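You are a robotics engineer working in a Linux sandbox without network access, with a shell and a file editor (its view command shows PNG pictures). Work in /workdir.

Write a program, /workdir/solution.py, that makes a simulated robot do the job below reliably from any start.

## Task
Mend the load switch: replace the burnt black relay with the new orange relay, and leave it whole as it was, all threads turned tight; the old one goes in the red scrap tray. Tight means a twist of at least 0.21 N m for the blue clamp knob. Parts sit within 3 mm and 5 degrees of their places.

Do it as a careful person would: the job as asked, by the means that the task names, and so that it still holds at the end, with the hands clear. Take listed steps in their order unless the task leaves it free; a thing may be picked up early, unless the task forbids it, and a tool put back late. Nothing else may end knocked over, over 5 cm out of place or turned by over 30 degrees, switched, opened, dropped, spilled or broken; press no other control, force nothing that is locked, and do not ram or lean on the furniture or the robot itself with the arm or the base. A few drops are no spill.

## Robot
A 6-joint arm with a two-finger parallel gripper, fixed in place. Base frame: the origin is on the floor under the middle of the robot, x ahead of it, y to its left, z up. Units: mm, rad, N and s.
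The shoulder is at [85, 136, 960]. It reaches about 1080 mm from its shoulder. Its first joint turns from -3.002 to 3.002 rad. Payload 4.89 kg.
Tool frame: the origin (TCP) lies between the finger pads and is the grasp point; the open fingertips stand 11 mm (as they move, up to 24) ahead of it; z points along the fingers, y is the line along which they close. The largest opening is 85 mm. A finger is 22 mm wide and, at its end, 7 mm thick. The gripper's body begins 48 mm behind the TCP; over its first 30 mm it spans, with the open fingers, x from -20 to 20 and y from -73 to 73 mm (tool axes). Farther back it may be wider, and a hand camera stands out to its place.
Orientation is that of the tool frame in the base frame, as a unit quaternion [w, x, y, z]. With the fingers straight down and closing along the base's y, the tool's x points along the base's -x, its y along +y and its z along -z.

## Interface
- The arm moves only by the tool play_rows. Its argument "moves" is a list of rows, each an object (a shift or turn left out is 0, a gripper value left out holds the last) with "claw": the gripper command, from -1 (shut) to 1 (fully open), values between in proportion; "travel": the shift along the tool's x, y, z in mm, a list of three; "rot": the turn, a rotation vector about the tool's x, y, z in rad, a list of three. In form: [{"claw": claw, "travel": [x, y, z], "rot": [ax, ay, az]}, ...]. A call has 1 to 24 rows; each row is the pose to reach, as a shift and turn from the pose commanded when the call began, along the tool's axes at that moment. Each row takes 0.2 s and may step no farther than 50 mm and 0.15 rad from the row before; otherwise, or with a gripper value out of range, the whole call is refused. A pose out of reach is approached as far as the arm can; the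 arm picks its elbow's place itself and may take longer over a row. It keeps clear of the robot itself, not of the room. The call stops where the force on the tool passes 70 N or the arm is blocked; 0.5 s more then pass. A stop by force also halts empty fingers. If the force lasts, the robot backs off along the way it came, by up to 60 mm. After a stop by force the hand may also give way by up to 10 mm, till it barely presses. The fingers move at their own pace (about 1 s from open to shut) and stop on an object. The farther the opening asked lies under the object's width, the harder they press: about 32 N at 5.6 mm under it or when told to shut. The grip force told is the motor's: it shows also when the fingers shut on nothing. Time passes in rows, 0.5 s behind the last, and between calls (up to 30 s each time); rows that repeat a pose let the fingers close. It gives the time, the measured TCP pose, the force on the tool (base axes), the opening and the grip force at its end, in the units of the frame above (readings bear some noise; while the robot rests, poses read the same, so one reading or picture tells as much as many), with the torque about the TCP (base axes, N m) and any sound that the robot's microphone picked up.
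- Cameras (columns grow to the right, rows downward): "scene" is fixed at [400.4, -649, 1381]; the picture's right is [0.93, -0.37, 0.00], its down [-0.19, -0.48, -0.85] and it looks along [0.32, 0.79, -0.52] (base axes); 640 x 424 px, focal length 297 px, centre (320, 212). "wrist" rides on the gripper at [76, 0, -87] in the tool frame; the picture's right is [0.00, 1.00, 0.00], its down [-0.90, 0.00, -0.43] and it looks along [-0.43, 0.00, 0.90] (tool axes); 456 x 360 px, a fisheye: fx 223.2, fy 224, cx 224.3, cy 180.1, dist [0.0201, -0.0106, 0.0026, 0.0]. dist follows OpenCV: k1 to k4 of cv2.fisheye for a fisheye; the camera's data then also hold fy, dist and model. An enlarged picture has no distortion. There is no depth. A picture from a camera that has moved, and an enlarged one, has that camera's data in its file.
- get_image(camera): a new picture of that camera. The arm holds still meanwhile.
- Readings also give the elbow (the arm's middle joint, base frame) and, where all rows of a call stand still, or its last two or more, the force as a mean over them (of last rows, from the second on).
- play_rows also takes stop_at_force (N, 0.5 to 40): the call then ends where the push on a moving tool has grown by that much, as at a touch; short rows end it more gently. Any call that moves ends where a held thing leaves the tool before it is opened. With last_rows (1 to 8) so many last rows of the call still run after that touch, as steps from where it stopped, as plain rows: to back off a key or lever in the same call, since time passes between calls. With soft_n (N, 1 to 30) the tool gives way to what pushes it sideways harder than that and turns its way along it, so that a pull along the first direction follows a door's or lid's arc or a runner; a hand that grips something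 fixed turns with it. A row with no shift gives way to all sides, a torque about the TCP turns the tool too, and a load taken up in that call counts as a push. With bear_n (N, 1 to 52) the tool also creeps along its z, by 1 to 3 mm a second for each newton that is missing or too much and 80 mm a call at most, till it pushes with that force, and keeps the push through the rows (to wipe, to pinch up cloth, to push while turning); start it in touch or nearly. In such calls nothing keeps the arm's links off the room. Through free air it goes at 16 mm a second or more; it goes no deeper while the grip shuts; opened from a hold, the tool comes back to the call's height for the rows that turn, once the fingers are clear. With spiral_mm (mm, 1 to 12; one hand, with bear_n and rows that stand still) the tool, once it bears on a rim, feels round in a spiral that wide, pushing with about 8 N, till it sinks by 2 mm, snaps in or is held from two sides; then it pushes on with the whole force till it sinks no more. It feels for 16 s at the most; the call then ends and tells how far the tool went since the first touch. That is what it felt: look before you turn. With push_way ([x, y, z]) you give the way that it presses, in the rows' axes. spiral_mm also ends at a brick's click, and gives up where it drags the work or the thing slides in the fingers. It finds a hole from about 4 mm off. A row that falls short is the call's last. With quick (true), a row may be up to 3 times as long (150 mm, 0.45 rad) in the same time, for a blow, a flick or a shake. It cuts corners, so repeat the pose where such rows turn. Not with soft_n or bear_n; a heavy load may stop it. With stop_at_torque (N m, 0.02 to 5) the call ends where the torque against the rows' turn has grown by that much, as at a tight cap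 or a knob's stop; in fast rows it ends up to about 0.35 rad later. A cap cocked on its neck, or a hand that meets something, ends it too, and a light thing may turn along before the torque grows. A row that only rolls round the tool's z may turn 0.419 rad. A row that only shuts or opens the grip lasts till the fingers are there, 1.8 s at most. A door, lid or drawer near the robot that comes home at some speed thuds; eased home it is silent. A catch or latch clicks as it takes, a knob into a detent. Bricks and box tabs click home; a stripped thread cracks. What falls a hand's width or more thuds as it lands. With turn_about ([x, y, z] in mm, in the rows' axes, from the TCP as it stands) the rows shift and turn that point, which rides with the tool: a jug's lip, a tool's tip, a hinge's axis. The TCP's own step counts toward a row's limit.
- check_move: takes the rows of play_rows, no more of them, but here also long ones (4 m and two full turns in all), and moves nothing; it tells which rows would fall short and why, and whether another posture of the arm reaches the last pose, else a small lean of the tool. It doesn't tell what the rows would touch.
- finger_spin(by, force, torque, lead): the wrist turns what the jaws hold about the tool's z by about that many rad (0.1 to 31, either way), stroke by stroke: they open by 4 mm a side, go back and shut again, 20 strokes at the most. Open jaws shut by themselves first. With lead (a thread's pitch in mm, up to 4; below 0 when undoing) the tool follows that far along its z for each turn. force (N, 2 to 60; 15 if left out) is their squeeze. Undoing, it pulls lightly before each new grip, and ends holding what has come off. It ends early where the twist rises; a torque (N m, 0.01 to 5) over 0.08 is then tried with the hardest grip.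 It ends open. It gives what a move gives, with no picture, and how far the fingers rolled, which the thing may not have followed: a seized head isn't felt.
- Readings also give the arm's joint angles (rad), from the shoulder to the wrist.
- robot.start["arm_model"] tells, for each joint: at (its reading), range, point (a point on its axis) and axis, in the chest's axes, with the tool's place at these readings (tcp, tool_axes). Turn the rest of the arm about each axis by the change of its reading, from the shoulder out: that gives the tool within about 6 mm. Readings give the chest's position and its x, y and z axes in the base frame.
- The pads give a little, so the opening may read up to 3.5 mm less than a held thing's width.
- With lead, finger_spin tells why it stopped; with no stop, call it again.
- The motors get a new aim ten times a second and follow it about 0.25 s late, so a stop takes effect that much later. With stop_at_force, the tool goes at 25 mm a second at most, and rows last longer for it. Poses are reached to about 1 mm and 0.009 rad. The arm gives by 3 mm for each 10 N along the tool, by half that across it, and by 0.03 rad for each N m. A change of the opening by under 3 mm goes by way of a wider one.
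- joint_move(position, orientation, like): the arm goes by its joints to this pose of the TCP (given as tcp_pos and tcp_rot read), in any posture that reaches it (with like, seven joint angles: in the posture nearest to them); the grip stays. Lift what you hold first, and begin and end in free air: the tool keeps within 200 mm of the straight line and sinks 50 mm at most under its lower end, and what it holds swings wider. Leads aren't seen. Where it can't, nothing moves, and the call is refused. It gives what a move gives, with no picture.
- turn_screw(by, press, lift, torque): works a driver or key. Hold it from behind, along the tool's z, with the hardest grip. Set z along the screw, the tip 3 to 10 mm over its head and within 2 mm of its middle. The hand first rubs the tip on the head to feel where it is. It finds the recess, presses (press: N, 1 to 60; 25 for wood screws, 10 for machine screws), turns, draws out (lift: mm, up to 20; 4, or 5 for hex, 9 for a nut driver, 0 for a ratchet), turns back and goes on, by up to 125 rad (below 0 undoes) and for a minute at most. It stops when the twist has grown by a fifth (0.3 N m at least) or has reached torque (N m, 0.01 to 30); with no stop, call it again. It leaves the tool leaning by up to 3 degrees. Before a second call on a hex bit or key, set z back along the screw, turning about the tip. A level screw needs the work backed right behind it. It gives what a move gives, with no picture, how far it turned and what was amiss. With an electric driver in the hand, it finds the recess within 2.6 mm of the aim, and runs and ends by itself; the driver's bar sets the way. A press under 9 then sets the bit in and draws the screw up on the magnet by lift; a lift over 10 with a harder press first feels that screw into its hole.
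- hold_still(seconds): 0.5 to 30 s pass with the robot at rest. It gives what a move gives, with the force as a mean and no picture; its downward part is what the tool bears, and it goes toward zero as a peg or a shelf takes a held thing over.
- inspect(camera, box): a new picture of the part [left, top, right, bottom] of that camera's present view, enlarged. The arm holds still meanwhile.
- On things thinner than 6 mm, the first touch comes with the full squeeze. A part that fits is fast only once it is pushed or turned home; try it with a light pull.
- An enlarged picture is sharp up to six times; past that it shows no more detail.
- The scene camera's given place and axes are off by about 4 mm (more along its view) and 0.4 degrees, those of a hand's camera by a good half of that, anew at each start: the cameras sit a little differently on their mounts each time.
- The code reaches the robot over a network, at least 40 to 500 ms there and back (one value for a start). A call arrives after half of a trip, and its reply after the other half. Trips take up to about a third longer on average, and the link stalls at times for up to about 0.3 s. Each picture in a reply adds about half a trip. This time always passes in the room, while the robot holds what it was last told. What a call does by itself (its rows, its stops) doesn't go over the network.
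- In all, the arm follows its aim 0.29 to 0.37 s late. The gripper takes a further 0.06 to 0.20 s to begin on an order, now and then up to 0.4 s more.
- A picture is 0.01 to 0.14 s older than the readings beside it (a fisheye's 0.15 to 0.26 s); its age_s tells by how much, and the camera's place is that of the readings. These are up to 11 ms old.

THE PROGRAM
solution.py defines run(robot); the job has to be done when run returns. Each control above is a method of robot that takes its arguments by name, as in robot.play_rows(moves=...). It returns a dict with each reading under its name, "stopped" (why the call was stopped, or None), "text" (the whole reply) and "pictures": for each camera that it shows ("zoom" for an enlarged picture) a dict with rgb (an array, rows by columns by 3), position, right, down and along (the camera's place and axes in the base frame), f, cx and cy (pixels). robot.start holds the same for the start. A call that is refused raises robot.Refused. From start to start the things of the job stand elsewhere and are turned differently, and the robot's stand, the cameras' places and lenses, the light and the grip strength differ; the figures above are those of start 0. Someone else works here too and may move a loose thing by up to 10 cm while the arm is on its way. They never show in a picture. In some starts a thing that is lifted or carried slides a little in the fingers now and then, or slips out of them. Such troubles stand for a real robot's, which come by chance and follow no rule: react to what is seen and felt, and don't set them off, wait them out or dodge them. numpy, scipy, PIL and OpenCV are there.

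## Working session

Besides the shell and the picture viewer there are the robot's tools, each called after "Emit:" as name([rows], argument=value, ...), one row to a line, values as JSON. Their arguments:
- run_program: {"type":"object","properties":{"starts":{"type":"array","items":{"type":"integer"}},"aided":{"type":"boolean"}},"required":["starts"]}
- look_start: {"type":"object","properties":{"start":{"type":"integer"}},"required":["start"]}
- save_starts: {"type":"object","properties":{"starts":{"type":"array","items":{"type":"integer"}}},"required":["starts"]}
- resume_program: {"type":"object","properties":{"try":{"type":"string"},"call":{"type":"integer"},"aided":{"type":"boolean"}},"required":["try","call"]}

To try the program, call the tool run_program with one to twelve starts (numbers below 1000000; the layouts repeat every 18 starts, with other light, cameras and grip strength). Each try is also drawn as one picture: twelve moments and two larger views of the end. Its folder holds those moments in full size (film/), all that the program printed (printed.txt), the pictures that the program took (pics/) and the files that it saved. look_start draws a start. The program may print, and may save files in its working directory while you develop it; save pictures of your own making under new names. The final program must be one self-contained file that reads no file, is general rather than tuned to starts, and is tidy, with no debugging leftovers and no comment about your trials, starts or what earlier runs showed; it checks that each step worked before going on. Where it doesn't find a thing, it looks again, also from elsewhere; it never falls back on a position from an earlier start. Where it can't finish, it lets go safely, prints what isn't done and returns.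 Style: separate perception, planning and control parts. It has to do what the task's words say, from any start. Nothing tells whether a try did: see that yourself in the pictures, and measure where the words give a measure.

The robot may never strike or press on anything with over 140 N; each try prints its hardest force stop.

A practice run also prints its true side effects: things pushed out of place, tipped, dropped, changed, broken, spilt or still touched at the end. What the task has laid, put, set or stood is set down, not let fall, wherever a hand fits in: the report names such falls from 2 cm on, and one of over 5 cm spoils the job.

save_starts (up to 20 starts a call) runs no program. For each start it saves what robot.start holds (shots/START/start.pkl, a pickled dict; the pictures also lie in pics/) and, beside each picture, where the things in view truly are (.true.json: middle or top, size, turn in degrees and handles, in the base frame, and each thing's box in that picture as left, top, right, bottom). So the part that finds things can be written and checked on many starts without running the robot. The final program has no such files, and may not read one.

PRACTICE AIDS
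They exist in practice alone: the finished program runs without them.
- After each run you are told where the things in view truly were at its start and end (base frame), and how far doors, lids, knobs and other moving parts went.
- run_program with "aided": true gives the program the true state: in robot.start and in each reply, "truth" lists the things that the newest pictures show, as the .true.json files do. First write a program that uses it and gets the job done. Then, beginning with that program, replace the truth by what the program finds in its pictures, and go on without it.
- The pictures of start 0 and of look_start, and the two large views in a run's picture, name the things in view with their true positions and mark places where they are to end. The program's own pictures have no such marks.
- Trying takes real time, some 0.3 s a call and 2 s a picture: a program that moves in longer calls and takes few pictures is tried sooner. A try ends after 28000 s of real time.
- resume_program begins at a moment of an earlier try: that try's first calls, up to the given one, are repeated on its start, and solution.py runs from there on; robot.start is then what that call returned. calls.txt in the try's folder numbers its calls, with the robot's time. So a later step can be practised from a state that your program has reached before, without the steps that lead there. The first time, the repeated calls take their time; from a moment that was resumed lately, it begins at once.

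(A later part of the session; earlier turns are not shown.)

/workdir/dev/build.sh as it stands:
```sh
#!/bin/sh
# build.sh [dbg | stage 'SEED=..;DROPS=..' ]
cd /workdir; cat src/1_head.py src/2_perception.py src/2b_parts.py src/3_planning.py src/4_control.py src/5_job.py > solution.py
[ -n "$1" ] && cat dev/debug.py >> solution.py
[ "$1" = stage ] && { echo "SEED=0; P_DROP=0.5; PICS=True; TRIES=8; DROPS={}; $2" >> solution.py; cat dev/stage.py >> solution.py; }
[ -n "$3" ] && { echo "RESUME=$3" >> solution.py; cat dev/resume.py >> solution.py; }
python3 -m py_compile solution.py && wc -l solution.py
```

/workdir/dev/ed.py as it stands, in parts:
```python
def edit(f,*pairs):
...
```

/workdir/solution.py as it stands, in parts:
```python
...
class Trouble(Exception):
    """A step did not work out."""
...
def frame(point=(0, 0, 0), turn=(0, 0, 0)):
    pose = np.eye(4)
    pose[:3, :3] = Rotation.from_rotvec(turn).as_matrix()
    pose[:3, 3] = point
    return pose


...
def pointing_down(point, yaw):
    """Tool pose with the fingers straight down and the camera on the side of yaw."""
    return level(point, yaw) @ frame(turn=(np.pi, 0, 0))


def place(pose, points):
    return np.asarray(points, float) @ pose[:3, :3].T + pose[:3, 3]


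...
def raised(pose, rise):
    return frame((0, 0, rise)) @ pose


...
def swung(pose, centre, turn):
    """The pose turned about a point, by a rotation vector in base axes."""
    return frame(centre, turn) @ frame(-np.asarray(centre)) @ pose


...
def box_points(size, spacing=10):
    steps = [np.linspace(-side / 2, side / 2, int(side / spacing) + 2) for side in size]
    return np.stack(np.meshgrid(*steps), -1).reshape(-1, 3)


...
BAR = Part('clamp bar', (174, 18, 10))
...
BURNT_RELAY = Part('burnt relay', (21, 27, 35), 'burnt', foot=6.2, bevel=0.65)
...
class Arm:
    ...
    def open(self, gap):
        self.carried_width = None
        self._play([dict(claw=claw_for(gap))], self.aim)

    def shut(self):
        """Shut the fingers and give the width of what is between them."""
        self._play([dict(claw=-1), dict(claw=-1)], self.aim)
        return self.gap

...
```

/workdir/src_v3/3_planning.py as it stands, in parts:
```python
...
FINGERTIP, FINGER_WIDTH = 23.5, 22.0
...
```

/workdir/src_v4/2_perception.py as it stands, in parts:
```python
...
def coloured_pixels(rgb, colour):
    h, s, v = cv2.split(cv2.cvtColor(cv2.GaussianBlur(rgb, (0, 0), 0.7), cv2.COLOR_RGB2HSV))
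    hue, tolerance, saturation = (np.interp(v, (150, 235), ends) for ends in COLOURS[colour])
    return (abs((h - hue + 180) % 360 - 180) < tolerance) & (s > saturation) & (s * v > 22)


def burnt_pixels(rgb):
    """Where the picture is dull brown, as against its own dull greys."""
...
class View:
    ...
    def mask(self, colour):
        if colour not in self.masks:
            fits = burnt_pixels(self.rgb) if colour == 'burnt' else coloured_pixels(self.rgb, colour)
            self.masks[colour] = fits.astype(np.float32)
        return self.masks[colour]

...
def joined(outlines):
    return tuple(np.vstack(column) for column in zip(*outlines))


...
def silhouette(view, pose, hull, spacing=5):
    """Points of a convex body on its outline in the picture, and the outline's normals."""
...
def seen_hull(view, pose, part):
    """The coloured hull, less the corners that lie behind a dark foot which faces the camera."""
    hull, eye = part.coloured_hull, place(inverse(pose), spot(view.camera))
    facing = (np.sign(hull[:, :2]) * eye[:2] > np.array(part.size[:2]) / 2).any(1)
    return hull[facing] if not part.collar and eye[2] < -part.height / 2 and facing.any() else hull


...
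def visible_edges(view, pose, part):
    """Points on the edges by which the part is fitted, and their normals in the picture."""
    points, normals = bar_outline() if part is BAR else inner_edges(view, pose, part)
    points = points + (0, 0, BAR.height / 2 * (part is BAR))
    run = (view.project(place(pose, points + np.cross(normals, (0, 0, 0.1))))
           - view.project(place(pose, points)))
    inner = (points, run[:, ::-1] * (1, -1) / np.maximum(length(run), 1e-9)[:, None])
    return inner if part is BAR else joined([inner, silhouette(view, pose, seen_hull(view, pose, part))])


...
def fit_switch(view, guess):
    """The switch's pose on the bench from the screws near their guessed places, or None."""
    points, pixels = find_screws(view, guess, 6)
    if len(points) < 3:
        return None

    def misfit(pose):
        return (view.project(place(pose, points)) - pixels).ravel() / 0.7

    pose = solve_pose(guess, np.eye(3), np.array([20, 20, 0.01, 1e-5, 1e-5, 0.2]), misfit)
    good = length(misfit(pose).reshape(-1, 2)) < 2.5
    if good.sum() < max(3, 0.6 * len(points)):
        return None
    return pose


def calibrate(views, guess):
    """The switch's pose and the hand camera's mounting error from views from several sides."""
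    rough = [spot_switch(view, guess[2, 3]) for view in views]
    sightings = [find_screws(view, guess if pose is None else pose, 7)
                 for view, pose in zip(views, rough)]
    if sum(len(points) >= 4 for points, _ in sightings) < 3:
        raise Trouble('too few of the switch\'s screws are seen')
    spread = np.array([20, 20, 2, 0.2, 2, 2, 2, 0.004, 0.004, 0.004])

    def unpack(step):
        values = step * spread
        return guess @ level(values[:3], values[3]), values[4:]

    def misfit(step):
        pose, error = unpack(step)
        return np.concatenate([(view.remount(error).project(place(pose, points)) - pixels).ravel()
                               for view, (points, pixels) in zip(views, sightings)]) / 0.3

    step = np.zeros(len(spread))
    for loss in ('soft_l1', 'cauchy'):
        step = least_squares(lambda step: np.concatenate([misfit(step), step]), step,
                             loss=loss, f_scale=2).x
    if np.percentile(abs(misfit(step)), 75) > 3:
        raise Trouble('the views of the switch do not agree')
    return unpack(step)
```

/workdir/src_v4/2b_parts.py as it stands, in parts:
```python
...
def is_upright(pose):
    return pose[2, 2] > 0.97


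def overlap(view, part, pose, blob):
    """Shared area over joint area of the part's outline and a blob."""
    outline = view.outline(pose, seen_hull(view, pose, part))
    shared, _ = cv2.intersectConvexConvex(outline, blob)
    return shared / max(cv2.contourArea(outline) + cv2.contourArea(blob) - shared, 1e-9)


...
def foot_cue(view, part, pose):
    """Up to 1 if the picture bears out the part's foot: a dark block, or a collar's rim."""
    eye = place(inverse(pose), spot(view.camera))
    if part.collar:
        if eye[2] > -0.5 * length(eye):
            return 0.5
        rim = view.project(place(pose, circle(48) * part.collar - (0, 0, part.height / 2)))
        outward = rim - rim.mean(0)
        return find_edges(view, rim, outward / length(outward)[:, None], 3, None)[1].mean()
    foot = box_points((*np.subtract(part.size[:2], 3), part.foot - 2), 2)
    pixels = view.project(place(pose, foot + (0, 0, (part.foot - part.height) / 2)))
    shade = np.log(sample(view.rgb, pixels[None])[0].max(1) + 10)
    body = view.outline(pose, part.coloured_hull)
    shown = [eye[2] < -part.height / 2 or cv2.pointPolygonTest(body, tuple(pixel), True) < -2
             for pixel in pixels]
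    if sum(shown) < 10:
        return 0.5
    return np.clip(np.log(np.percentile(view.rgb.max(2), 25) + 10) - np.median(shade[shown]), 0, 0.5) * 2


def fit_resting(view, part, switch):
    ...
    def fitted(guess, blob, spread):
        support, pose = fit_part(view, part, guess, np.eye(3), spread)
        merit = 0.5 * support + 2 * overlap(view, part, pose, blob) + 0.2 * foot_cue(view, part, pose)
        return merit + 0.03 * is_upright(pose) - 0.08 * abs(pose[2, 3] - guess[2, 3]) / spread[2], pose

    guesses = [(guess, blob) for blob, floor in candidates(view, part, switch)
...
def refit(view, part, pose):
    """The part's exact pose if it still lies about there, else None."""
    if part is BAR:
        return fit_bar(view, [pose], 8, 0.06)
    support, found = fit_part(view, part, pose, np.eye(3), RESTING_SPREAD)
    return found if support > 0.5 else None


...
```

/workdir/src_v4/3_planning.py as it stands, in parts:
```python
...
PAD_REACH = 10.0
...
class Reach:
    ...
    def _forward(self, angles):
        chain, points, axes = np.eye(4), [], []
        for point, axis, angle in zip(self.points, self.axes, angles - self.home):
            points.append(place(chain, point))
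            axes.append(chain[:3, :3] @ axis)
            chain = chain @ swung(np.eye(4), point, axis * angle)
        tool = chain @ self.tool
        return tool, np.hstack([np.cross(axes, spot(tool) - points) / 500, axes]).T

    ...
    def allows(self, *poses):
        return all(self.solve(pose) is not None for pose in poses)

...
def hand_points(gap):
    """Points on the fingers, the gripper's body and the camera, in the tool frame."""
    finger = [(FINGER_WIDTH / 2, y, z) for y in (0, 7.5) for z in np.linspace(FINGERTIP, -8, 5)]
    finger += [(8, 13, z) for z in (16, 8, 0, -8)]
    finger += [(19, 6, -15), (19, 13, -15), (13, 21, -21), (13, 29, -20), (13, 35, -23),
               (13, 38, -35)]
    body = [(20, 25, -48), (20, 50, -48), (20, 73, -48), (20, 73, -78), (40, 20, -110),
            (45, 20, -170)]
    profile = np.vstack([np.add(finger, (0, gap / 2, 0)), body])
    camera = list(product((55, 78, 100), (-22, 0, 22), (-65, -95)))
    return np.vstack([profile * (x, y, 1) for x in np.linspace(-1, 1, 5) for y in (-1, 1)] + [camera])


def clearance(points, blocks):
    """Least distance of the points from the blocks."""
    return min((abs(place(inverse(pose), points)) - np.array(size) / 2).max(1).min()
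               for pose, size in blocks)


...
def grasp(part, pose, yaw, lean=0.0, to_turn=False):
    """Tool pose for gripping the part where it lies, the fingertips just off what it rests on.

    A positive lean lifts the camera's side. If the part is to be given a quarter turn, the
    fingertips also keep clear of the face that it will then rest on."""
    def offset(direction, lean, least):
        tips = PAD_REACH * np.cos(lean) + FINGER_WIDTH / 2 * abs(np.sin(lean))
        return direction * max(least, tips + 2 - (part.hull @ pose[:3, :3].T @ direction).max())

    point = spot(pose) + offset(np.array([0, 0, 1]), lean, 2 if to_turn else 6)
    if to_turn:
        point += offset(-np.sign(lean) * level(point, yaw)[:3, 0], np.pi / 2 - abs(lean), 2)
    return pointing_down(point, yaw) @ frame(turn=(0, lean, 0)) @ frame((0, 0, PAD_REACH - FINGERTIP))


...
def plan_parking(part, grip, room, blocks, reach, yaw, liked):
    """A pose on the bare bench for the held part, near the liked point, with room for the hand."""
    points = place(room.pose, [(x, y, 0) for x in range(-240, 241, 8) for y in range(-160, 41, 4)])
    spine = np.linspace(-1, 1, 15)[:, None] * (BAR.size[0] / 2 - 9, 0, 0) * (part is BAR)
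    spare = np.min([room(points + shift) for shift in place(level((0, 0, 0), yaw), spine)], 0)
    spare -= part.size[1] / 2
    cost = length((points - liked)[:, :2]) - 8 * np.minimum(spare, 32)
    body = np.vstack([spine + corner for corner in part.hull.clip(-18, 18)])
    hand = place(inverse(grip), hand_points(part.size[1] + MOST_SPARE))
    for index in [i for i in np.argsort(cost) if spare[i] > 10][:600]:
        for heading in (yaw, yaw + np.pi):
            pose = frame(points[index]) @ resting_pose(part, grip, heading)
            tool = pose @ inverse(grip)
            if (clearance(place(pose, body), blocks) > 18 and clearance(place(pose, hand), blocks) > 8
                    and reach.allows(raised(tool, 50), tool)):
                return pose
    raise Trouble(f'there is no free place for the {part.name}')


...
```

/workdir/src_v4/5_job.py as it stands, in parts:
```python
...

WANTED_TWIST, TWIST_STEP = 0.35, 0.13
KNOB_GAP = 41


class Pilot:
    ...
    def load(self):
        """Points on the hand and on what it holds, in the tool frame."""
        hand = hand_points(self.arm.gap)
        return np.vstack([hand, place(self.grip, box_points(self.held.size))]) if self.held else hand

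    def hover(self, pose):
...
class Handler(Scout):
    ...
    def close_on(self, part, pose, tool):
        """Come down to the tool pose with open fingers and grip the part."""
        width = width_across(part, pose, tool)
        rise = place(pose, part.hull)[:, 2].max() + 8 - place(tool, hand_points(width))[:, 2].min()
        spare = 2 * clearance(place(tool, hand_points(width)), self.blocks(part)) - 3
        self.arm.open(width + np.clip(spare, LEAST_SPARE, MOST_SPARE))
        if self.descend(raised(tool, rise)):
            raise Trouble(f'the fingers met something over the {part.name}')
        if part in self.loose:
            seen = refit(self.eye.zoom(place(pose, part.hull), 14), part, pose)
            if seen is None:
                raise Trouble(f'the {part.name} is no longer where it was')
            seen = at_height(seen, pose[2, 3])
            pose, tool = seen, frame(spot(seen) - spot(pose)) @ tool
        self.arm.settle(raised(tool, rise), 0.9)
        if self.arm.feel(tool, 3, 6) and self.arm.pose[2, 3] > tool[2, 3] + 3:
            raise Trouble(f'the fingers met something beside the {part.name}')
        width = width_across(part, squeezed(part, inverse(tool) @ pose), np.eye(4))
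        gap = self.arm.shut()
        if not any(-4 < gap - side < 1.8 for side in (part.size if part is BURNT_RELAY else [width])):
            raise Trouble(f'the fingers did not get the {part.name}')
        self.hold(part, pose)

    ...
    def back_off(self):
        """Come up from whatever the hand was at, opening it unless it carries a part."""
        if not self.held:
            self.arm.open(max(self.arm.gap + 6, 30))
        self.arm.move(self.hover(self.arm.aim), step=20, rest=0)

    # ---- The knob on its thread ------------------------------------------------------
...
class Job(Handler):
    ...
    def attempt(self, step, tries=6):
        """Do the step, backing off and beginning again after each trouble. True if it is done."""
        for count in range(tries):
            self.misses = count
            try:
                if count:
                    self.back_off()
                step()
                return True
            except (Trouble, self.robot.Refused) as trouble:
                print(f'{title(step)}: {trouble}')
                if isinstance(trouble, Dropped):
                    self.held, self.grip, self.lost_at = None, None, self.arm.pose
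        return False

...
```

```bash
cd /workdir; cat dev/ed.py; python3 - <<'E'
exec(open('dev/ed.py').read())
edit('2_perception.py',
"""            fits = burnt_pixels(self.rgb) if colour == 'burnt' else coloured_pixels(self.rgb, colour)
""","""            fits = (burnt_pixels(self.rgb) if colour == 'burnt'
                    else coloured_pixels(self.rgb, colour))
""",
"""    return inner if part is BAR else joined([inner, silhouette(view, pose, seen_hull(view, pose, part))])
""","""    if part is BAR:
        return inner
    return joined([inner, silhouette(view, pose, seen_hull(view, pose, part))])
""",
"""        raise Trouble('too few of the switch\\'s screws are seen')""",
"""        raise Trouble('too few screws of the switch are seen')""",
"""    if good.sum() < max(3, 0.6 * len(points)):
        return None
    return pose
""","""    return pose if good.sum() >= max(3, 0.6 * len(points)) else None
""")
edit('2b_parts.py',
"""    return np.clip(np.log(np.percentile(view.rgb.max(2), 25) + 10) - np.median(shade[shown]), 0, 0.5) * 2
""","""    darker = np.log(np.percentile(view.rgb.max(2), 25) + 10) - np.median(shade[shown])
    return np.clip(2 * darker, 0, 1)
""",
"""        merit = 0.5 * support + 2 * overlap(view, part, pose, blob) + 0.2 * foot_cue(view, part, pose)
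        return merit + 0.03 * is_upright(pose) - 0.08 * abs(pose[2, 3] - guess[2, 3]) / spread[2], pose
""","""        likeness = 0.5 * support + 2 * overlap(view, part, pose, blob)
        cues = 0.2 * foot_cue(view, part, pose) + 0.03 * is_upright(pose)
        return likeness + cues - 0.08 * abs(pose[2, 3] - guess[2, 3]) / spread[2], pose
""")
edit('3_planning.py',
"""        chain, points, axes = np.eye(4), [], []
        for point, axis, angle in zip(self.points, self.axes, angles - self.home):
            points.append(place(chain, point))
            axes.append(chain[:3, :3] @ axis)
            chain = chain @ swung(np.eye(4), point, axis * angle)
        tool = chain @ self.tool
""","""        \"\"\"The tool's pose at these joint angles, and its Jacobian.\"\"\"
        link, points, axes = np.eye(4), [], []
        for point, axis, angle in zip(self.points, self.axes, angles - self.home):
            points.append(place(link, point))
            axes.append(link[:3, :3] @ axis)
            link = link @ swung(np.eye(4), point, axis * angle)
        tool = link @ self.tool
""",
"""\"\"\"The lean and the roll that lead to the goal, with the wrist rolling the way that is free.\"\"\"""",
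"""\"\"\"The lean and the roll that lead to the goal; the wrist rolls the way that is free.\"\"\"""",
"""    return np.vstack([profile * (x, y, 1) for x in np.linspace(-1, 1, 5) for y in (-1, 1)] + [camera])
""","""    mirrored = [profile * (x, y, 1) for x in np.linspace(-1, 1, 5) for y in (-1, 1)]
    return np.vstack([*mirrored, camera])
""",
"""    return pointing_down(point, yaw) @ frame(turn=(0, lean, 0)) @ frame((0, 0, PAD_REACH - FINGERTIP))
""","""    pads = pointing_down(point, yaw) @ frame(turn=(0, lean, 0))
    return pads @ frame((0, 0, PAD_REACH - FINGERTIP))
""",
"""            if (clearance(place(pose, body), blocks) > 18 and clearance(place(pose, hand), blocks) > 8
                    and reach.allows(raised(tool, 50), tool)):
""","""            if (clearance(place(pose, body), blocks) > 18
                    and clearance(place(pose, hand), blocks) > 8
                    and reach.allows(raised(tool, 50), tool)):
""")
edit('5_job.py',
"""        return np.vstack([hand, place(self.grip, box_points(self.held.size))]) if self.held else hand
""","""        if not self.held:
            return hand
        return np.vstack([hand, place(self.grip, box_points(self.held.size))])
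""",
"""\"\"\"Take the held part to just over the pose. It is kept low, so that no fall is a long one.\"\"\"""",
"""\"\"\"Take the held part to just over the pose, keeping it low so that it cannot fall far.\"\"\"""",
"""\"\"\"Go over the switch, or over a held part's seat, and update its pose. Gives the picture.\"\"\"""",
"""\"\"\"Go over the switch or a held part's seat and update its pose. Gives the picture.\"\"\"""",
"""        gap = self.arm.shut()
        if not any(-4 < gap - side < 1.8 for side in (part.size if part is BURNT_RELAY else [width])):
""","""        gap, sides = self.arm.shut(), part.size if part is BURNT_RELAY else [width]
        if not any(-4 < gap - side < 1.8 for side in sides):
""",
"""\"\"\"Turn the gripped knob as far as the wrist goes. Gives how far its thread has lifted it.\"\"\"""",
"""\"\"\"Turn the gripped knob as far as the wrist goes. Gives how far its thread lifted it.\"\"\"""",
"""            except (Trouble, self.robot.Refused) as trouble:
""","""            except (Trouble, self.robot.Refused, *FAILED_FITS) as trouble:
""",
"""WANTED_TWIST, TWIST_STEP = 0.35, 0.13
KNOB_GAP = 41
""","""WANTED_TWIST, TWIST_STEP = 0.35, 0.13
KNOB_GAP = 41
FAILED_FITS = (ValueError, IndexError, cv2.error)
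""")
E
dev/build.sh; awk 'length>100 {print FILENAME": "FNR": "length}' src/*.py; grep -n -i "trial\|start [0-9]\|run [0-9]\|debug\|open(" solution.py | grep -v "arm.open\|def open"
```

```text
def edit(f,*pairs):
    p='/workdir/src/'+f; s=open(p).read()
    for a,b in zip(pairs[::2],pairs[1::2]):
        if isinstance(a,tuple):
            i=s.index(a[0]); j=s.index(a[1],i) if a[1] else len(s); s=s[:i]+b+s[j:]
        else:
            assert s.count(a)==1,(f,a,s.count(a)); s=s.replace(a,b)
    open(p,'w').write(s)
1847 solution.py
503:        def misfit(trial):
504:            errors = ((view.project(place(trial, points)) - edges) * normals).sum(1)
645:        point, trials = view.on_level(centre, z), []
650:            trials.append((overlap(view, part, pose, blob), pose))
651:        guesses.append(best(trials))
```

Emit:
run_program(starts=[300,301,302,303,304,305,306,307,308,309,310,311])

```text
start 300: the program ran to its end; ended at 468 s after 221 calls; force stops 0; side effects: none; picture: runs/029_start300/film.png
truly, at the start (base frame, mm): clamp bar middle [704.0, 590.0, 874.0], turned -45.0 degrees; orange relay middle [664.0, 630.0, 852.0], turned -45.0 degrees; orange relay middle [687.0, 607.0, 852.0], turned -45.0 degrees; orange relay middle [589.0, 566.0, 817.0], turned 3.0 degrees; orange relay middle [743.0, 551.0, 852.0], turned -45.0 degrees; blue clamp knob middle [704.0, 590.0, 887.0], turned -45.0 degrees; burnt black relay middle [720.0, 574.0, 852.0], turned -45.0 degrees; red scrap tray top [866.0, 428.0, 804.0], turned -45.0 degrees
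truly, at the end (base frame, mm): clamp bar middle [704.0, 590.0, 874.0], turned -45.0 degrees; orange relay middle [664.0, 630.0, 852.0], turned -45.0 degrees; orange relay middle [687.0, 607.0, 852.0], turned -45.0 degrees; orange relay middle [720.0, 574.0, 852.0], turned 135.0 degrees; orange relay middle [743.0, 551.0, 852.0], turned -45.0 degrees; blue clamp knob middle [703.0, 590.0, 887.0], turned 11.0 degrees; burnt black relay middle [853.0, 426.0, 821.0], turned -45.0 degrees; red scrap tray top [866.0, 428.0, 804.0], turned -45.0 degrees; load switch middle [703.0, 590.0, 845.0], turned -45.0 degrees; spare radio module with the yellow sticker middle [752.0, 730.0, 807.0], turned -48.0 degrees; spare radio module with the orange sticker middle [787.0, 762.0, 807.0], turned -44.0 degrees; black module tray middle [785.0, 764.0, 804.0], turned -45.0 degrees; coin cell tester middle [898.0, 643.0, 811.0], turned -45.0 degrees; blue spares tray middle [548.0, 746.0, 805.0], turned -45.0 degrees; red scrap tray middle [866.0, 428.0, 805.0], turned -45.0 degrees; spare radio module with the blue sticker middle [822.0, 793.0, 807.0], turned -40.0 degrees
The knob is tight with 0.36 N m.
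The switch is mended.

start 301: the program ran to its end; ended at 465 s after 219 calls; force stops 0; side effects: none; picture: runs/029_start301/film.png
truly, at the start (base frame, mm): clamp bar middle [562.0, 590.0, 874.0], turned -45.0 degrees; orange relay middle [523.0, 630.0, 852.0], turned -45.0 degrees; orange relay middle [546.0, 607.0, 852.0], turned -45.0 degrees; orange relay middle [490.0, 788.0, 821.0], turned -2.0 degrees; orange relay middle [602.0, 551.0, 852.0], turned -45.0 degrees; blue clamp knob middle [562.0, 590.0, 887.0], turned -45.0 degrees; burnt black relay middle [578.0, 574.0, 852.0], turned -45.0 degrees; red scrap tray top [725.0, 428.0, 804.0], turned -45.0 degrees
truly, at the end (base frame, mm): clamp bar middle [562.0, 590.0, 874.0], turned -45.0 degrees; orange relay middle [523.0, 630.0, 852.0], turned -45.0 degrees; orange relay middle [546.0, 606.0, 852.0], turned -45.0 degrees; orange relay middle [579.0, 574.0, 852.0], turned -45.0 degrees; orange relay middle [602.0, 551.0, 852.0], turned -45.0 degrees; blue clamp knob middle [562.0, 590.0, 887.0], turned -5.0 degrees; burnt black relay middle [720.0, 430.0, 821.0], turned -45.0 degrees; red scrap tray top [725.0, 428.0, 804.0], turned -45.0 degrees; load switch middle [562.0, 590.0, 845.0], turned -45.0 degrees; spare radio module with the yellow sticker middle [610.0, 730.0, 807.0], turned -48.0 degrees; spare radio module with the orange sticker middle [646.0, 762.0, 807.0], turned -44.0 degrees; black module tray middle [643.0, 764.0, 804.0], turned -45.0 degrees; coin cell tester middle [757.0, 643.0, 811.0], turned -45.0 degrees; red scrap tray middle [725.0, 428.0, 805.0], turned -45.0 degrees; spare radio module with the blue sticker middle [681.0, 793.0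, 807.0], turned -40.0 degrees; blue spares tray middle [442.0, 795.0, 805.0], turned -54.0 degrees
truly, parts that move: START key slides from 0 (shut) to 2 (open) mm: -0 at the start, -0 to -0 on the way, -0 at the end; jig clamp turns from 0 (shut) to 105 (open) degrees: 105 at the start, 105 to 105 on the way, 105 at the end
The knob is tight with 0.35 N m.
The switch is mended.

start 302: the program ran to its end; ended at 469 s after 212 calls; force stops 0; side effects: none; picture: runs/029_start302/film.png
truly, at the start (base frame, mm): clamp bar middle [633.0, 590.0, 874.0], turned -45.0 degrees; orange relay middle [593.0, 630.0, 852.0], turned -45.0 degrees; orange relay middle [617.0, 607.0, 852.0], turned -45.0 degrees; orange relay middle [356.0, 702.0, 817.0], turned -97.0 degrees; orange relay middle [672.0, 551.0, 852.0], turned -45.0 degrees; blue clamp knob middle [633.0, 590.0, 887.0], turned -45.0 degrees; burnt black relay middle [649.0, 574.0, 852.0], turned -45.0 degrees; red scrap tray top [795.0, 428.0, 804.0], turned -45.0 degrees
truly, at the end (base frame, mm): clamp bar middle [633.0, 589.0, 874.0], turned -45.0 degrees; orange relay middle [593.0, 630.0, 851.0], turned -45.0 degrees; orange relay middle [616.0, 606.0, 852.0], turned -45.0 degrees; orange relay middle [649.0, 574.0, 852.0], turned -45.0 degrees; orange relay middle [672.0, 550.0, 852.0], turned -45.0 degrees; blue clamp knob middle [633.0, 590.0, 887.0], turned -8.0 degrees; burnt black relay middle [790.0, 429.0, 821.0], turned -45.0 degrees; red scrap tray top [795.0, 428.0, 804.0], turned -45.0 degrees; load switch middle [633.0, 590.0, 845.0], turned -45.0 degrees; spare radio module with the yellow sticker middle [681.0, 730.0, 807.0], turned -48.0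 degrees; spare radio module with the orange sticker middle [716.0, 762.0, 807.0], turned -44.0 degrees; black module tray middle [714.0, 764.0, 804.0], turned -45.0 degrees; coin cell tester middle [827.0, 643.0, 811.0], turned -45.0 degrees; blue spares tray middle [477.0, 746.0, 805.0], turned -45.0 degrees; red scrap tray middle [795.0, 428.0, 805.0], turned -45.0 degrees; spare radio module with the blue sticker middle [752.0, 793.0, 807.0], turned -40.0 degrees
truly, parts that move: jig clamp turns from 0 (shut) to 105 (open) degrees: 105 at the start, 105 to 105 on the way, 105 at the end
mount bar: the clamp bar is no longer where it was
The knob is tight with 0.37 N m.
The switch is mended.

start 303: the program ran to its end; ended at 440 s after 211 calls; force stops 0; side effects: none; picture: runs/029_start303/film.png
truly, at the start (base frame, mm): clamp bar middle [704.0, 590.0, 874.0], turned -45.0 degrees; orange relay middle [664.0, 630.0, 852.0], turned -45.0 degrees; orange relay middle [687.0, 607.0, 852.0], turned -45.0 degrees; orange relay middle [463.0, 797.0, 817.0], turned -9.0 degrees; orange relay middle [743.0, 551.0, 852.0], turned -45.0 degrees; blue clamp knob middle [704.0, 590.0, 887.0], turned -45.0 degrees; burnt black relay middle [720.0, 574.0, 852.0], turned -45.0 degrees; red scrap tray top [866.0, 428.0, 804.0], turned -45.0 degrees; load switch middle [704.0, 590.0, 845.0], turned -45.0 degrees
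truly, at the end (base frame, mm): clamp bar middle [703.0, 590.0, 874.0], turned -45.0 degrees; orange relay middle [664.0, 630.0, 852.0], turned -45.0 degrees; orange relay middle [687.0, 607.0, 852.0], turned -45.0 degrees; orange relay middle [720.0, 574.0, 852.0], turned -45.0 degrees; orange relay middle [743.0, 550.0, 852.0], turned -45.0 degrees; blue clamp knob middle [704.0, 590.0, 887.0], turned -10.0 degrees; burnt black relay middle [855.0, 424.0, 821.0], turned -45.0 degrees; red scrap tray top [866.0, 428.0, 804.0], turned -45.0 degrees; load switch middle [704.0, 590.0, 845.0], turned -45.0 degrees; spare radio module with the yellow sticker middle [752.0, 730.0, 807.0], turned -48.0 degrees; spare radio module with the orange sticker middle [787.0, 762.0, 807.0], turned -44.0 degrees; black module tray middle [785.0, 764.0, 804.0], turned -45.0 degrees; coin cell tester middle [898.0, 643.0, 811.0], turned -45.0 degrees; blue spares tray middle [548.0, 746.0, 805.0], turned -45.0 degrees; red scrap tray middle [866.0, 428.0, 805.0], turned -45.0 degrees; spare radio module with the blue sticker middle [822.0, 793.0, 807.0], turned -40.0 degrees
truly, parts that move: START key slides from 0 (shut) to 2 (open) mm: -0 at the start, -0 to -0 on the way, -0 at the end; top drawer unit drawer slides from 0 (shut) to 455 (open) mm: 0 at the start, 0 to 0 on the way, 0 at the end
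The knob is tight with 0.43 N m.
The switch is mended.

start 304: the program ran to its end; ended at 462 s after 220 calls; force stops 0; side effects: none; picture: runs/029_start304/film.png
truly, at the start (base frame, mm): clamp bar middle [562.0, 590.0, 874.0], turned -45.0 degrees; orange relay middle [523.0, 630.0, 852.0], turned -45.0 degrees; orange relay middle [546.0, 607.0, 852.0], turned -45.0 degrees; orange relay middle [376.0, 611.0, 817.0], turned -23.0 degrees; orange relay middle [602.0, 551.0, 852.0], turned -45.0 degrees; blue clamp knob middle [562.0, 590.0, 887.0], turned -45.0 degrees; burnt black relay middle [578.0, 574.0, 852.0], turned -45.0 degrees; red scrap tray top [725.0, 428.0, 804.0], turned -45.0 degrees
truly, at the end (base frame, mm): clamp bar middle [561.0, 591.0, 874.0], turned -45.0 degrees; orange relay middle [522.0, 630.0, 851.0], turned -45.0 degrees; orange relay middle [545.0, 606.0, 852.0], turned -45.0 degrees; orange relay middle [578.0, 574.0, 852.0], turned -45.0 degrees; orange relay middle [601.0, 550.0, 852.0], turned -45.0 degrees; blue clamp knob middle [562.0, 590.0, 887.0], turned -28.0 degrees; burnt black relay middle [724.0, 425.0, 821.0], turned -45.0 degrees; red scrap tray top [725.0, 428.0, 804.0], turned -45.0 degrees; load switch middle [562.0, 590.0, 845.0], turned -45.0 degrees; spare radio module with the yellow sticker middle [610.0, 730.0, 807.0], turned -48.0 degrees; spare radio module with the orange sticker middle [646.0, 762.0, 807.0], turned -44.0 degrees; black module tray middle [643.0, 764.0, 804.0], turned -45.0 degrees; coin cell tester middle [757.0, 643.0, 811.0], turned -45.0 degrees; blue spares tray middle [407.0, 746.0, 805.0], turned -45.0 degrees; red scrap tray middle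 [725.0, 428.0, 805.0], turned -45.0 degrees; spare radio module with the blue sticker middle [681.0, 793.0, 807.0], turned -40.0 degrees
The knob is tight with 0.35 N m.
The switch is mended.

start 305: the program ran to its end; ended at 513 s after 218 calls; force stops 0; side effects: none; picture: runs/029_start305/film.png
truly, at the start (base frame, mm): clamp bar middle [597.0, 626.0, 874.0], turned -45.0 degrees; orange relay middle [558.0, 666.0, 852.0], turned -45.0 degrees; orange relay middle [581.0, 642.0, 852.0], turned -45.0 degrees; orange relay middle [392.0, 788.0, 817.0], turned 24.0 degrees; orange relay middle [637.0, 586.0, 852.0], turned -45.0 degrees; blue clamp knob middle [597.0, 626.0, 887.0], turned -45.0 degrees; burnt black relay middle [614.0, 610.0, 852.0], turned -45.0 degrees; red scrap tray top [760.0, 463.0, 804.0], turned -45.0 degrees
truly, at the end (base frame, mm): clamp bar middle [597.0, 625.0, 874.0], turned -45.0 degrees; orange relay middle [558.0, 665.0, 852.0], turned -45.0 degrees; orange relay middle [581.0, 642.0, 852.0], turned -45.0 degrees; orange relay middle [614.0, 609.0, 852.0], turned 135.0 degrees; orange relay middle [637.0, 586.0, 852.0], turned -45.0 degrees; blue clamp knob middle [598.0, 625.0, 887.0], turned 4.0 degrees; burnt black relay middle [756.0, 462.0, 821.0], turned -45.0 degrees; red scrap tray top [760.0, 463.0, 804.0], turned -45.0 degrees; load switch middle [598.0, 625.0, 845.0], turned -45.0 degrees; spare radio module with the yellow sticker middle [645.0, 766.0, 807.0], turned -48.0 degrees; spare radio module with the orange sticker middle [681.0, 797.0, 807.0], turned -44.0 degrees; black module tray middle [679.0, 799.0, 804.0], turned -45.0 degrees; coin cell tester middle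 [792.0, 679.0, 811.0], turned -45.0 degrees; blue spares tray middle [429.0, 728.0, 805.0], turned -67.0 degrees; red scrap tray middle [760.0, 463.0, 805.0], turned -45.0 degrees; spare radio module with the blue sticker middle [716.0, 828.0, 807.0], turned -40.0 degrees
truly, parts that move: START key slides from 0 (shut) to 2 (open) mm: -0 at the start, -0 to -0 on the way, -0 at the end; jig clamp turns from 0 (shut) to 105 (open) degrees: 105 at the start, 105 to 105 on the way, 105 at the end
The knob is tight with 0.37 N m.
The switch is mended.

start 306: the program ran to its end; ended at 543 s after 234 calls; force stops 1, the hardest at 70 N; side effects: none; picture: runs/029_start306/film.png
truly, at the start (base frame, mm): clamp bar middle [527.0, 555.0, 874.0], turned -45.0 degrees; orange relay middle [487.0, 595.0, 852.0], turned -45.0 degrees; orange relay middle [511.0, 571.0, 852.0], turned -45.0 degrees; orange relay middle [267.0, 650.0, 817.0], turned 178.0 degrees; orange relay middle [566.0, 515.0, 852.0], turned -45.0 degrees; blue clamp knob middle [527.0, 555.0, 887.0], turned -45.0 degrees; burnt black relay middle [543.0, 539.0, 852.0], turned -45.0 degrees; red scrap tray top [689.0, 392.0, 804.0], turned -45.0 degrees; red scrap tray middle [689.0, 392.0, 805.0], turned -45.0 degrees
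truly, at the end (base frame, mm): clamp bar middle [527.0, 555.0, 874.0], turned -46.0 degrees; orange relay middle [487.0, 595.0, 852.0], turned -45.0 degrees; orange relay middle [510.0, 571.0, 852.0], turned -45.0 degrees; orange relay middle [543.0, 539.0, 852.0], turned 135.0 degrees; orange relay middle [566.0, 515.0, 852.0], turned -45.0 degrees; blue clamp knob middle [527.0, 555.0, 887.0], turned -19.0 degrees; burnt black relay middle [688.0, 389.0, 821.0], turned -45.0 degrees; red scrap tray top [689.0, 392.0, 804.0], turned -45.0 degrees; load switch middle [527.0, 555.0, 845.0], turned -45.0 degrees; spare radio module with the yellow sticker middle [575.0, 695.0, 807.0], turned -48.0 degrees; spare radio module with the orange sticker middle [610.0, 726.0, 807.0], turned -44.0 degrees; black module tray middle [608.0, 728.0, 804.0], turned -45.0 degrees; coin cell tester middle [721.0, 608.0, 811.0], turned -45.0 degrees; blue spares tray middle [371.0, 711.0, 805.0], turned -45.0 degrees; red scrap tray middle [689.0, 392.0, 805.0], turned -45.0 degrees; spare radio module with the blue sticker middle [646.0, 757.0, 807.0], turned -40.0 degrees
truly, parts that move: jig clamp turns from 0 (shut) to 105 (open) degrees: 105 at the start, 105 to 105 on the way, 105 at the end; START key slides from 0 (shut) to 2 (open) mm: -0 at the start, -0 to -0 on the way, -0 at the end; tester contact arm turns from -40 (shut) to 0 (open) degrees: -40 at the start, -40 to -40 on the way, -40 at the end
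mount new relay: the part slipped out of the fingers
The knob is tight with 0.42 N m.
The switch is mended.

start 307: the program ran to its end; ended at 461 s after 220 calls; force stops 0; side effects: none; picture: runs/029_start307/film.png
truly, at the start (base frame, mm): clamp bar middle [633.0, 520.0, 874.0], turned -45.0 degrees; orange relay middle [593.0, 560.0, 852.0], turned -45.0 degrees; orange relay middle [616.0, 536.0, 852.0], turned -45.0 degrees; orange relay middle [378.0, 621.0, 817.0], turned -122.0 degrees; orange relay middle [672.0, 480.0, 852.0], turned -45.0 degrees; blue clamp knob middle [633.0, 520.0, 887.0], turned -45.0 degrees; burnt black relay middle [649.0, 504.0, 852.0], turned -45.0 degrees; red scrap tray top [795.0, 357.0, 804.0], turned -45.0 degrees
truly, at the end (base frame, mm): clamp bar middle [633.0, 519.0, 874.0], turned -45.0 degrees; orange relay middle [593.0, 559.0, 851.0], turned -45.0 degrees; orange relay middle [616.0, 536.0, 852.0], turned -45.0 degrees; orange relay middle [649.0, 503.0, 852.0], turned -45.0 degrees; orange relay middle [672.0, 480.0, 852.0], turned -45.0 degrees; blue clamp knob middle [632.0, 519.0, 887.0], turned -5.0 degrees; burnt black relay middle [799.0, 362.0, 821.0], turned -45.0 degrees; red scrap tray top [795.0, 357.0, 804.0], turned -45.0 degrees; load switch middle [632.0, 519.0, 845.0], turned -45.0 degrees; spare radio module with the yellow sticker middle [681.0, 660.0, 807.0], turned -48.0 degrees; spare radio module with the orange sticker middle [716.0, 691.0, 807.0], turned -44.0 degrees; black module tray middle [714.0, 693.0, 804.0], turned -45.0 degrees; coin cell tester middle [827.0, 573.0, 811.0], turned -45.0 degrees; blue spares tray middle [477.0, 675.0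, 805.0], turned -45.0 degrees; red scrap tray middle [795.0, 357.0, 805.0], turned -45.0 degrees; spare radio module with the blue sticker middle [751.0, 722.0, 807.0], turned -40.0 degrees
truly, parts that move: tester contact arm turns from -40 (shut) to 0 (open) degrees: -40 at the start, -40 to -40 on the way, -40 at the end; jig clamp turns from 0 (shut) to 105 (open) degrees: 105 at the start, 105 to 105 on the way, 105 at the end; START key slides from 0 (shut) to 2 (open) mm: -0 at the start, -0 to -0 on the way, -0 at the end; jig turn catch turns from 0 (shut) to 90 (open) degrees: 90 at the start, 90 to 90 on the way, 90 at the end
mount new relay: the new relay is no longer where it was
The knob is tight with 0.35 N m.
The switch is mended.

start 308: the program ran to its end; ended at 454 s after 211 calls; force stops 0; side effects: none; picture: runs/029_start308/film.png
truly, at the start (base frame, mm): clamp bar middle [668.0, 484.0, 874.0], turned -45.0 degrees; orange relay middle [629.0, 524.0, 852.0], turned -45.0 degrees; orange relay middle [652.0, 501.0, 852.0], turned -45.0 degrees; orange relay middle [458.0, 575.0, 817.0], turned 53.0 degrees; orange relay middle [708.0, 445.0, 852.0], turned -45.0 degrees; blue clamp knob middle [668.0, 484.0, 887.0], turned -45.0 degrees; burnt black relay middle [684.0, 468.0, 852.0], turned -45.0 degrees; red scrap tray top [831.0, 322.0, 804.0], turned -45.0 degrees; blue spares tray middle [513.0, 640.0, 805.0], turned -45.0 degrees
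truly, at the end (base frame, mm): clamp bar middle [668.0, 483.0, 874.0], turned -45.0 degrees; orange relay middle [628.0, 524.0, 851.0], turned -45.0 degrees; orange relay middle [652.0, 500.0, 852.0], turned -45.0 degrees; orange relay middle [684.0, 468.0, 852.0], turned 135.0 degrees; orange relay middle [707.0, 444.0, 852.0], turned -45.0 degrees; blue clamp knob middle [668.0, 484.0, 887.0], turned -15.0 degrees; burnt black relay middle [827.0, 320.0, 821.0], turned -45.0 degrees; red scrap tray top [831.0, 322.0, 804.0], turned -45.0 degrees; load switch middle [668.0, 484.0, 845.0], turned -45.0 degrees; spare radio module with the yellow sticker middle [716.0, 624.0, 807.0], turned -48.0 degrees; spare radio module with the orange sticker middle [752.0, 655.0, 807.0], turned -44.0 degrees; black module tray middle [750.0, 658.0, 804.0], turned -45.0 degrees; coin cell tester middle [863.0, 537.0, 811.0], turned -45.0 degrees; blue spares tray middle [513.0, 640.0, 805.0], turned -45.0 degrees; red scrap tray middle [831.0, 322.0, 805.0], turned -45.0 degrees; spare radio module with the blue sticker middle [787.0, 687.0, 807.0], turned -40.0 degrees
truly, parts that move: jig clamp turns from 0 (shut) to 105 (open) degrees: 105 at the start, 105 to 105 on the way, 105 at the end
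The knob is tight with 0.45 N m.
The switch is mended.

start 309: the program ran to its end; ended at 446 s after 217 calls; force stops 0; side effects: none; picture: runs/029_start309/film.png
truly, at the start (base frame, mm): clamp bar middle [633.0, 591.0, 874.0], turned -45.0 degrees; orange relay middle [593.0, 630.0, 852.0], turned -45.0 degrees; orange relay middle [616.0, 607.0, 852.0], turned -45.0 degrees; orange relay middle [359.0, 717.0, 817.0], turned 128.0 degrees; orange relay middle [672.0, 551.0, 852.0], turned -45.0 degrees; blue clamp knob middle [633.0, 591.0, 887.0], turned -45.0 degrees; burnt black relay middle [649.0, 574.0, 852.0], turned -45.0 degrees; red scrap tray top [795.0, 428.0, 804.0], turned -45.0 degrees
truly, at the end (base frame, mm): clamp bar middle [631.0, 589.0, 874.0], turned -46.0 degrees; orange relay middle [593.0, 629.0, 852.0], turned -45.0 degrees; orange relay middle [616.0, 606.0, 852.0], turned -46.0 degrees; orange relay middle [648.0, 573.0, 852.0], turned 134.0 degrees; orange relay middle [671.0, 550.0, 852.0], turned -46.0 degrees; blue clamp knob middle [632.0, 589.0, 887.0], turned -8.0 degrees; burnt black relay middle [791.0, 426.0, 821.0], turned -45.0 degrees; red scrap tray top [795.0, 428.0, 804.0], turned -45.0 degrees; load switch middle [632.0, 589.0, 845.0], turned -46.0 degrees; spare radio module with the yellow sticker middle [681.0, 731.0, 807.0], turned -48.0 degrees; spare radio module with the orange sticker middle [716.0, 762.0, 807.0], turned -44.0 degrees; black module tray middle [714.0, 764.0, 804.0], turned -45.0 degrees; coin cell tester middle [827.0, 644.0, 811.0], turned -45.0 degrees; blue spares tray middle [477.0, 746.0, 805.0], turned -45.0 degrees; red scrap tray middle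 [795.0, 428.0, 805.0], turned -45.0 degrees; spare radio module with the blue sticker middle [751.0, 793.0, 807.0], turned -40.0 degrees
truly, parts that move: jig clamp turns from 0 (shut) to 105 (open) degrees: 105 at the start, 105 to 105 on the way, 105 at the end
The knob is tight with 0.36 N m.
The switch is mended.

start 310: the program ran to its end; ended at 454 s after 215 calls; force stops 0; side effects: none; picture: runs/029_start310/film.png
truly, at the start (base frame, mm): clamp bar middle [598.0, 484.0, 874.0], turned -45.0 degrees; orange relay middle [558.0, 524.0, 852.0], turned -45.0 degrees; orange relay middle [581.0, 501.0, 852.0], turned -45.0 degrees; orange relay middle [434.0, 701.0, 817.0], turned -174.0 degrees; orange relay middle [637.0, 445.0, 852.0], turned -45.0 degrees; blue clamp knob middle [598.0, 484.0, 887.0], turned -45.0 degrees; burnt black relay middle [614.0, 468.0, 852.0], turned -45.0 degrees; red scrap tray top [760.0, 322.0, 804.0], turned -45.0 degrees; red scrap tray middle [760.0, 322.0, 805.0], turned -45.0 degrees
truly, at the end (base frame, mm): clamp bar middle [598.0, 484.0, 874.0], turned -45.0 degrees; orange relay middle [558.0, 524.0, 851.0], turned -45.0 degrees; orange relay middle [581.0, 501.0, 852.0], turned -45.0 degrees; orange relay middle [614.0, 468.0, 852.0], turned -45.0 degrees; orange relay middle [637.0, 445.0, 852.0], turned -45.0 degrees; blue clamp knob middle [597.0, 484.0, 887.0], turned -6.0 degrees; burnt black relay middle [763.0, 324.0, 821.0], turned -45.0 degrees; red scrap tray top [760.0, 322.0, 804.0], turned -45.0 degrees; load switch middle [597.0, 484.0, 845.0], turned -45.0 degrees; spare radio module with the yellow sticker middle [646.0, 624.0, 807.0], turned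 -48.0 degrees; spare radio module with the orange sticker middle [681.0, 655.0, 807.0], turned -44.0 degrees; black module tray middle [679.0, 658.0, 804.0], turned -45.0 degrees; coin cell tester middle [792.0, 537.0, 811.0], turned -45.0 degrees; red scrap tray middle [760.0, 322.0, 805.0], turned -45.0 degrees; spare radio module with the blue sticker middle [716.0, 687.0, 807.0], turned -40.0 degrees; blue spares tray middle [404.0, 622.0, 805.0], turned -81.0 degrees
truly, parts that move: tester contact arm turns from -40 (shut) to 0 (open) degrees: -40 at the start, -40 to -40 on the way, -40 at the end; jig clamp turns from 0 (shut) to 105 (open) degrees: 105 at the start, 105 to 105 on the way, 105 at the end
The knob is tight with 0.38 N m.
The switch is mended.

start 311: the program ran to its end; ended at 428 s after 207 calls; force stops 0; side effects: none; picture: runs/029_start311/film.png
truly, at the start (base frame, mm): clamp bar middle [562.0, 661.0, 874.0], turned -45.0 degrees; orange relay middle [523.0, 701.0, 852.0], turned -45.0 degrees; orange relay middle [546.0, 677.0, 852.0], turned -45.0 degrees; orange relay middle [594.0, 487.0, 817.0], turned 122.0 degrees; orange relay middle [602.0, 622.0, 852.0], turned -45.0 degrees; blue clamp knob middle [562.0, 661.0, 887.0], turned -45.0 degrees; burnt black relay middle [578.0, 645.0, 852.0], turned -45.0 degrees; red scrap tray top [725.0, 499.0, 804.0], turned -45.0 degrees
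truly, at the end (base frame, mm): clamp bar middle [562.0, 661.0, 874.0], turned -45.0 degrees; orange relay middle [523.0, 701.0, 852.0], turned -45.0 degrees; orange relay middle [546.0, 677.0, 852.0], turned -45.0 degrees; orange relay middle [579.0, 645.0, 852.0], turned 135.0 degrees; orange relay middle [602.0, 621.0, 852.0], turned -45.0 degrees; blue clamp knob middle [562.0, 661.0, 887.0], turned -31.0 degrees; burnt black relay middle [727.0, 503.0, 821.0], turned -45.0 degrees; red scrap tray top [725.0, 499.0, 804.0], turned -45.0 degrees; load switch middle [562.0, 661.0, 845.0], turned -45.0 degrees; spare radio module with the yellow sticker middle [610.0, 801.0, 807.0], turned -48.0 degrees; spare radio module with the orange sticker middle [646.0, 832.0, 807.0], turned -44.0 degrees; black module tray middle [643.0, 834.0, 804.0], turned -45.0 degrees; coin cell tester middle [757.0, 714.0, 811.0], turned -45.0 degrees; blue spares tray middle [407.0, 817.0, 805.0], turned -45.0 degrees; red scrap tray middle [725.0, 499.0, 805.0], turned -45.0 degrees; spare radio module with the blue sticker middle [681.0, 863.0, 807.0], turned -40.0 degrees
truly, parts that move: top drawer unit drawer slides from 0 (shut) to 455 (open) mm: 0 at the start, 0 to 0 on the way, 0 at the end
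The knob is tight with 0.36 N m.
The switch is mended.
```

```bash
cd /workdir; cp -r src src_v5; cp solution.py solution_v5.py; ls runs/029_start306 runs/029_start306/pics | head -90; grep -n -i "stop\|70" runs/029_start306/calls.txt | cut -c1-260 | head -20; sed -n 105,140p runs/029_start306/calls.txt | cut -c1-220
```

```text
runs/029_start306:
calls.txt
film
film.png
pics
printed.txt
solution.py

runs/029_start306/pics:
000_scene.json
000_scene.png
000_wrist.json
000_wrist.png
001_scene.json
001_scene.png
003_wrist.json
003_wrist.png
006_zoom.json
006_zoom.png
008_zoom.json
008_zoom.png
011_zoom.json
011_zoom.png
014_zoom.json
014_zoom.png
016_wrist.json
016_wrist.png
019_zoom.json
019_zoom.png
071_zoom.json
071_zoom.png
078_wrist.json
078_wrist.png
081_zoom.json
081_zoom.png
090_zoom.json
090_zoom.png
097_wrist.json
097_wrist.png
099_wrist.json
099_wrist.png
101_zoom.json
101_zoom.png
117_wrist.json
117_wrist.png
119_zoom.json
119_zoom.png
125_zoom.json
125_zoom.png
135_wrist.json
135_wrist.png
137_zoom.json
137_zoom.png
143_zoom.json
143_zoom.png
149_zoom.json
149_zoom.png
150_zoom.json
150_zoom.png
161_zoom.json
161_zoom.png
167_zoom.json
167_zoom.png
171_zoom.json
171_zoom.png
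172_zoom.json
172_zoom.png
182_zoom.json
182_zoom.png
188_zoom.json
188_zoom.png
196_zoom.json
196_zoom.png
197_zoom.json
197_zoom.png
212_zoom.json
212_zoom.png
277_wrist.json
277_wrist.png
29:29 70.2 s play_rows
65:65 170.3 s play_rows
66:66 170.7 s inspect
70:70 179.0 s play_rows
170:170 405.8 s play_rows
105 260.0 s get_image
106 262.5 s play_rows
107 262.8 s inspect
108 267.6 s play_rows
109 269.3 s play_rows
110 271.3 s play_rows
111 272.4 s play_rows
112 272.8 s inspect
113 276.2 s play_rows
114 278.2 s play_rows
115 287.5 s play_rows
116 294.6 s play_rows
117 295.0 s inspect
118 295.6 s inspect
119 297.0 s play_rows
120 298.4 s play_rows
121 300.1 s play_rows
122 303.5 s play_rows
123 305.7 s play_rows
124 307.1 s play_rows
125 308.7 s play_rows
126 310.4 s play_rows
127 312.6 s play_rows
128 313.0 s inspect
129 315.7 s play_rows
130 317.4 s play_rows
131 319.4 s play_rows
132 321.6 s play_rows
133 322.0 s inspect
134 324.4 s play_rows
135 326.2 s play_rows
136 334.1 s play_rows
137 334.5 s inspect
138 335.1 s inspect
139 336.4 s play_rows
140 337.9 s play_rows
```

View /workdir/runs/029_start306/film.png

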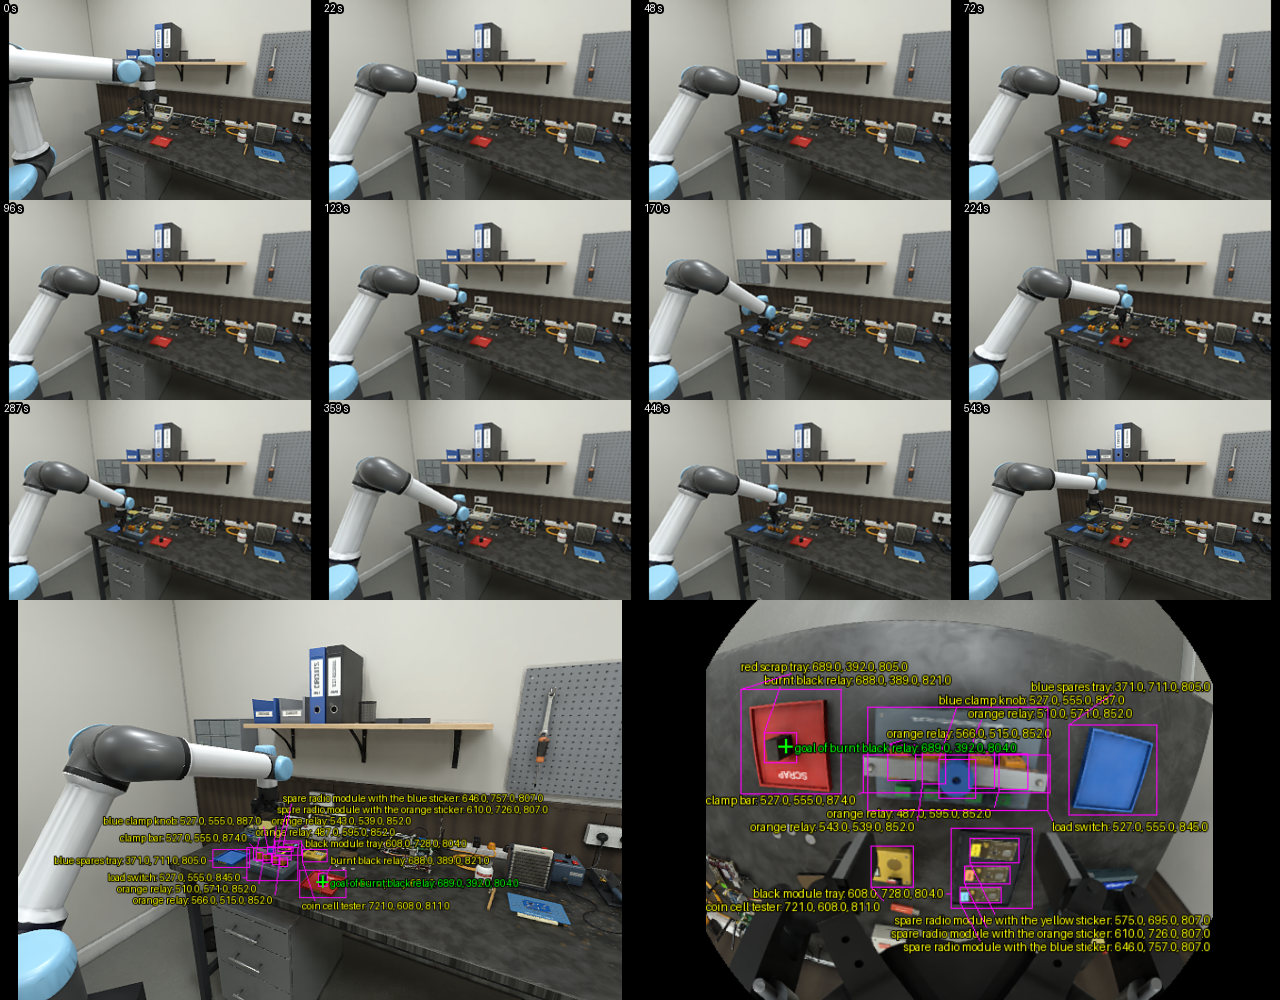

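```bash
cd /workdir; dev/build.sh dbg
```

```text
1919 solution.py
```

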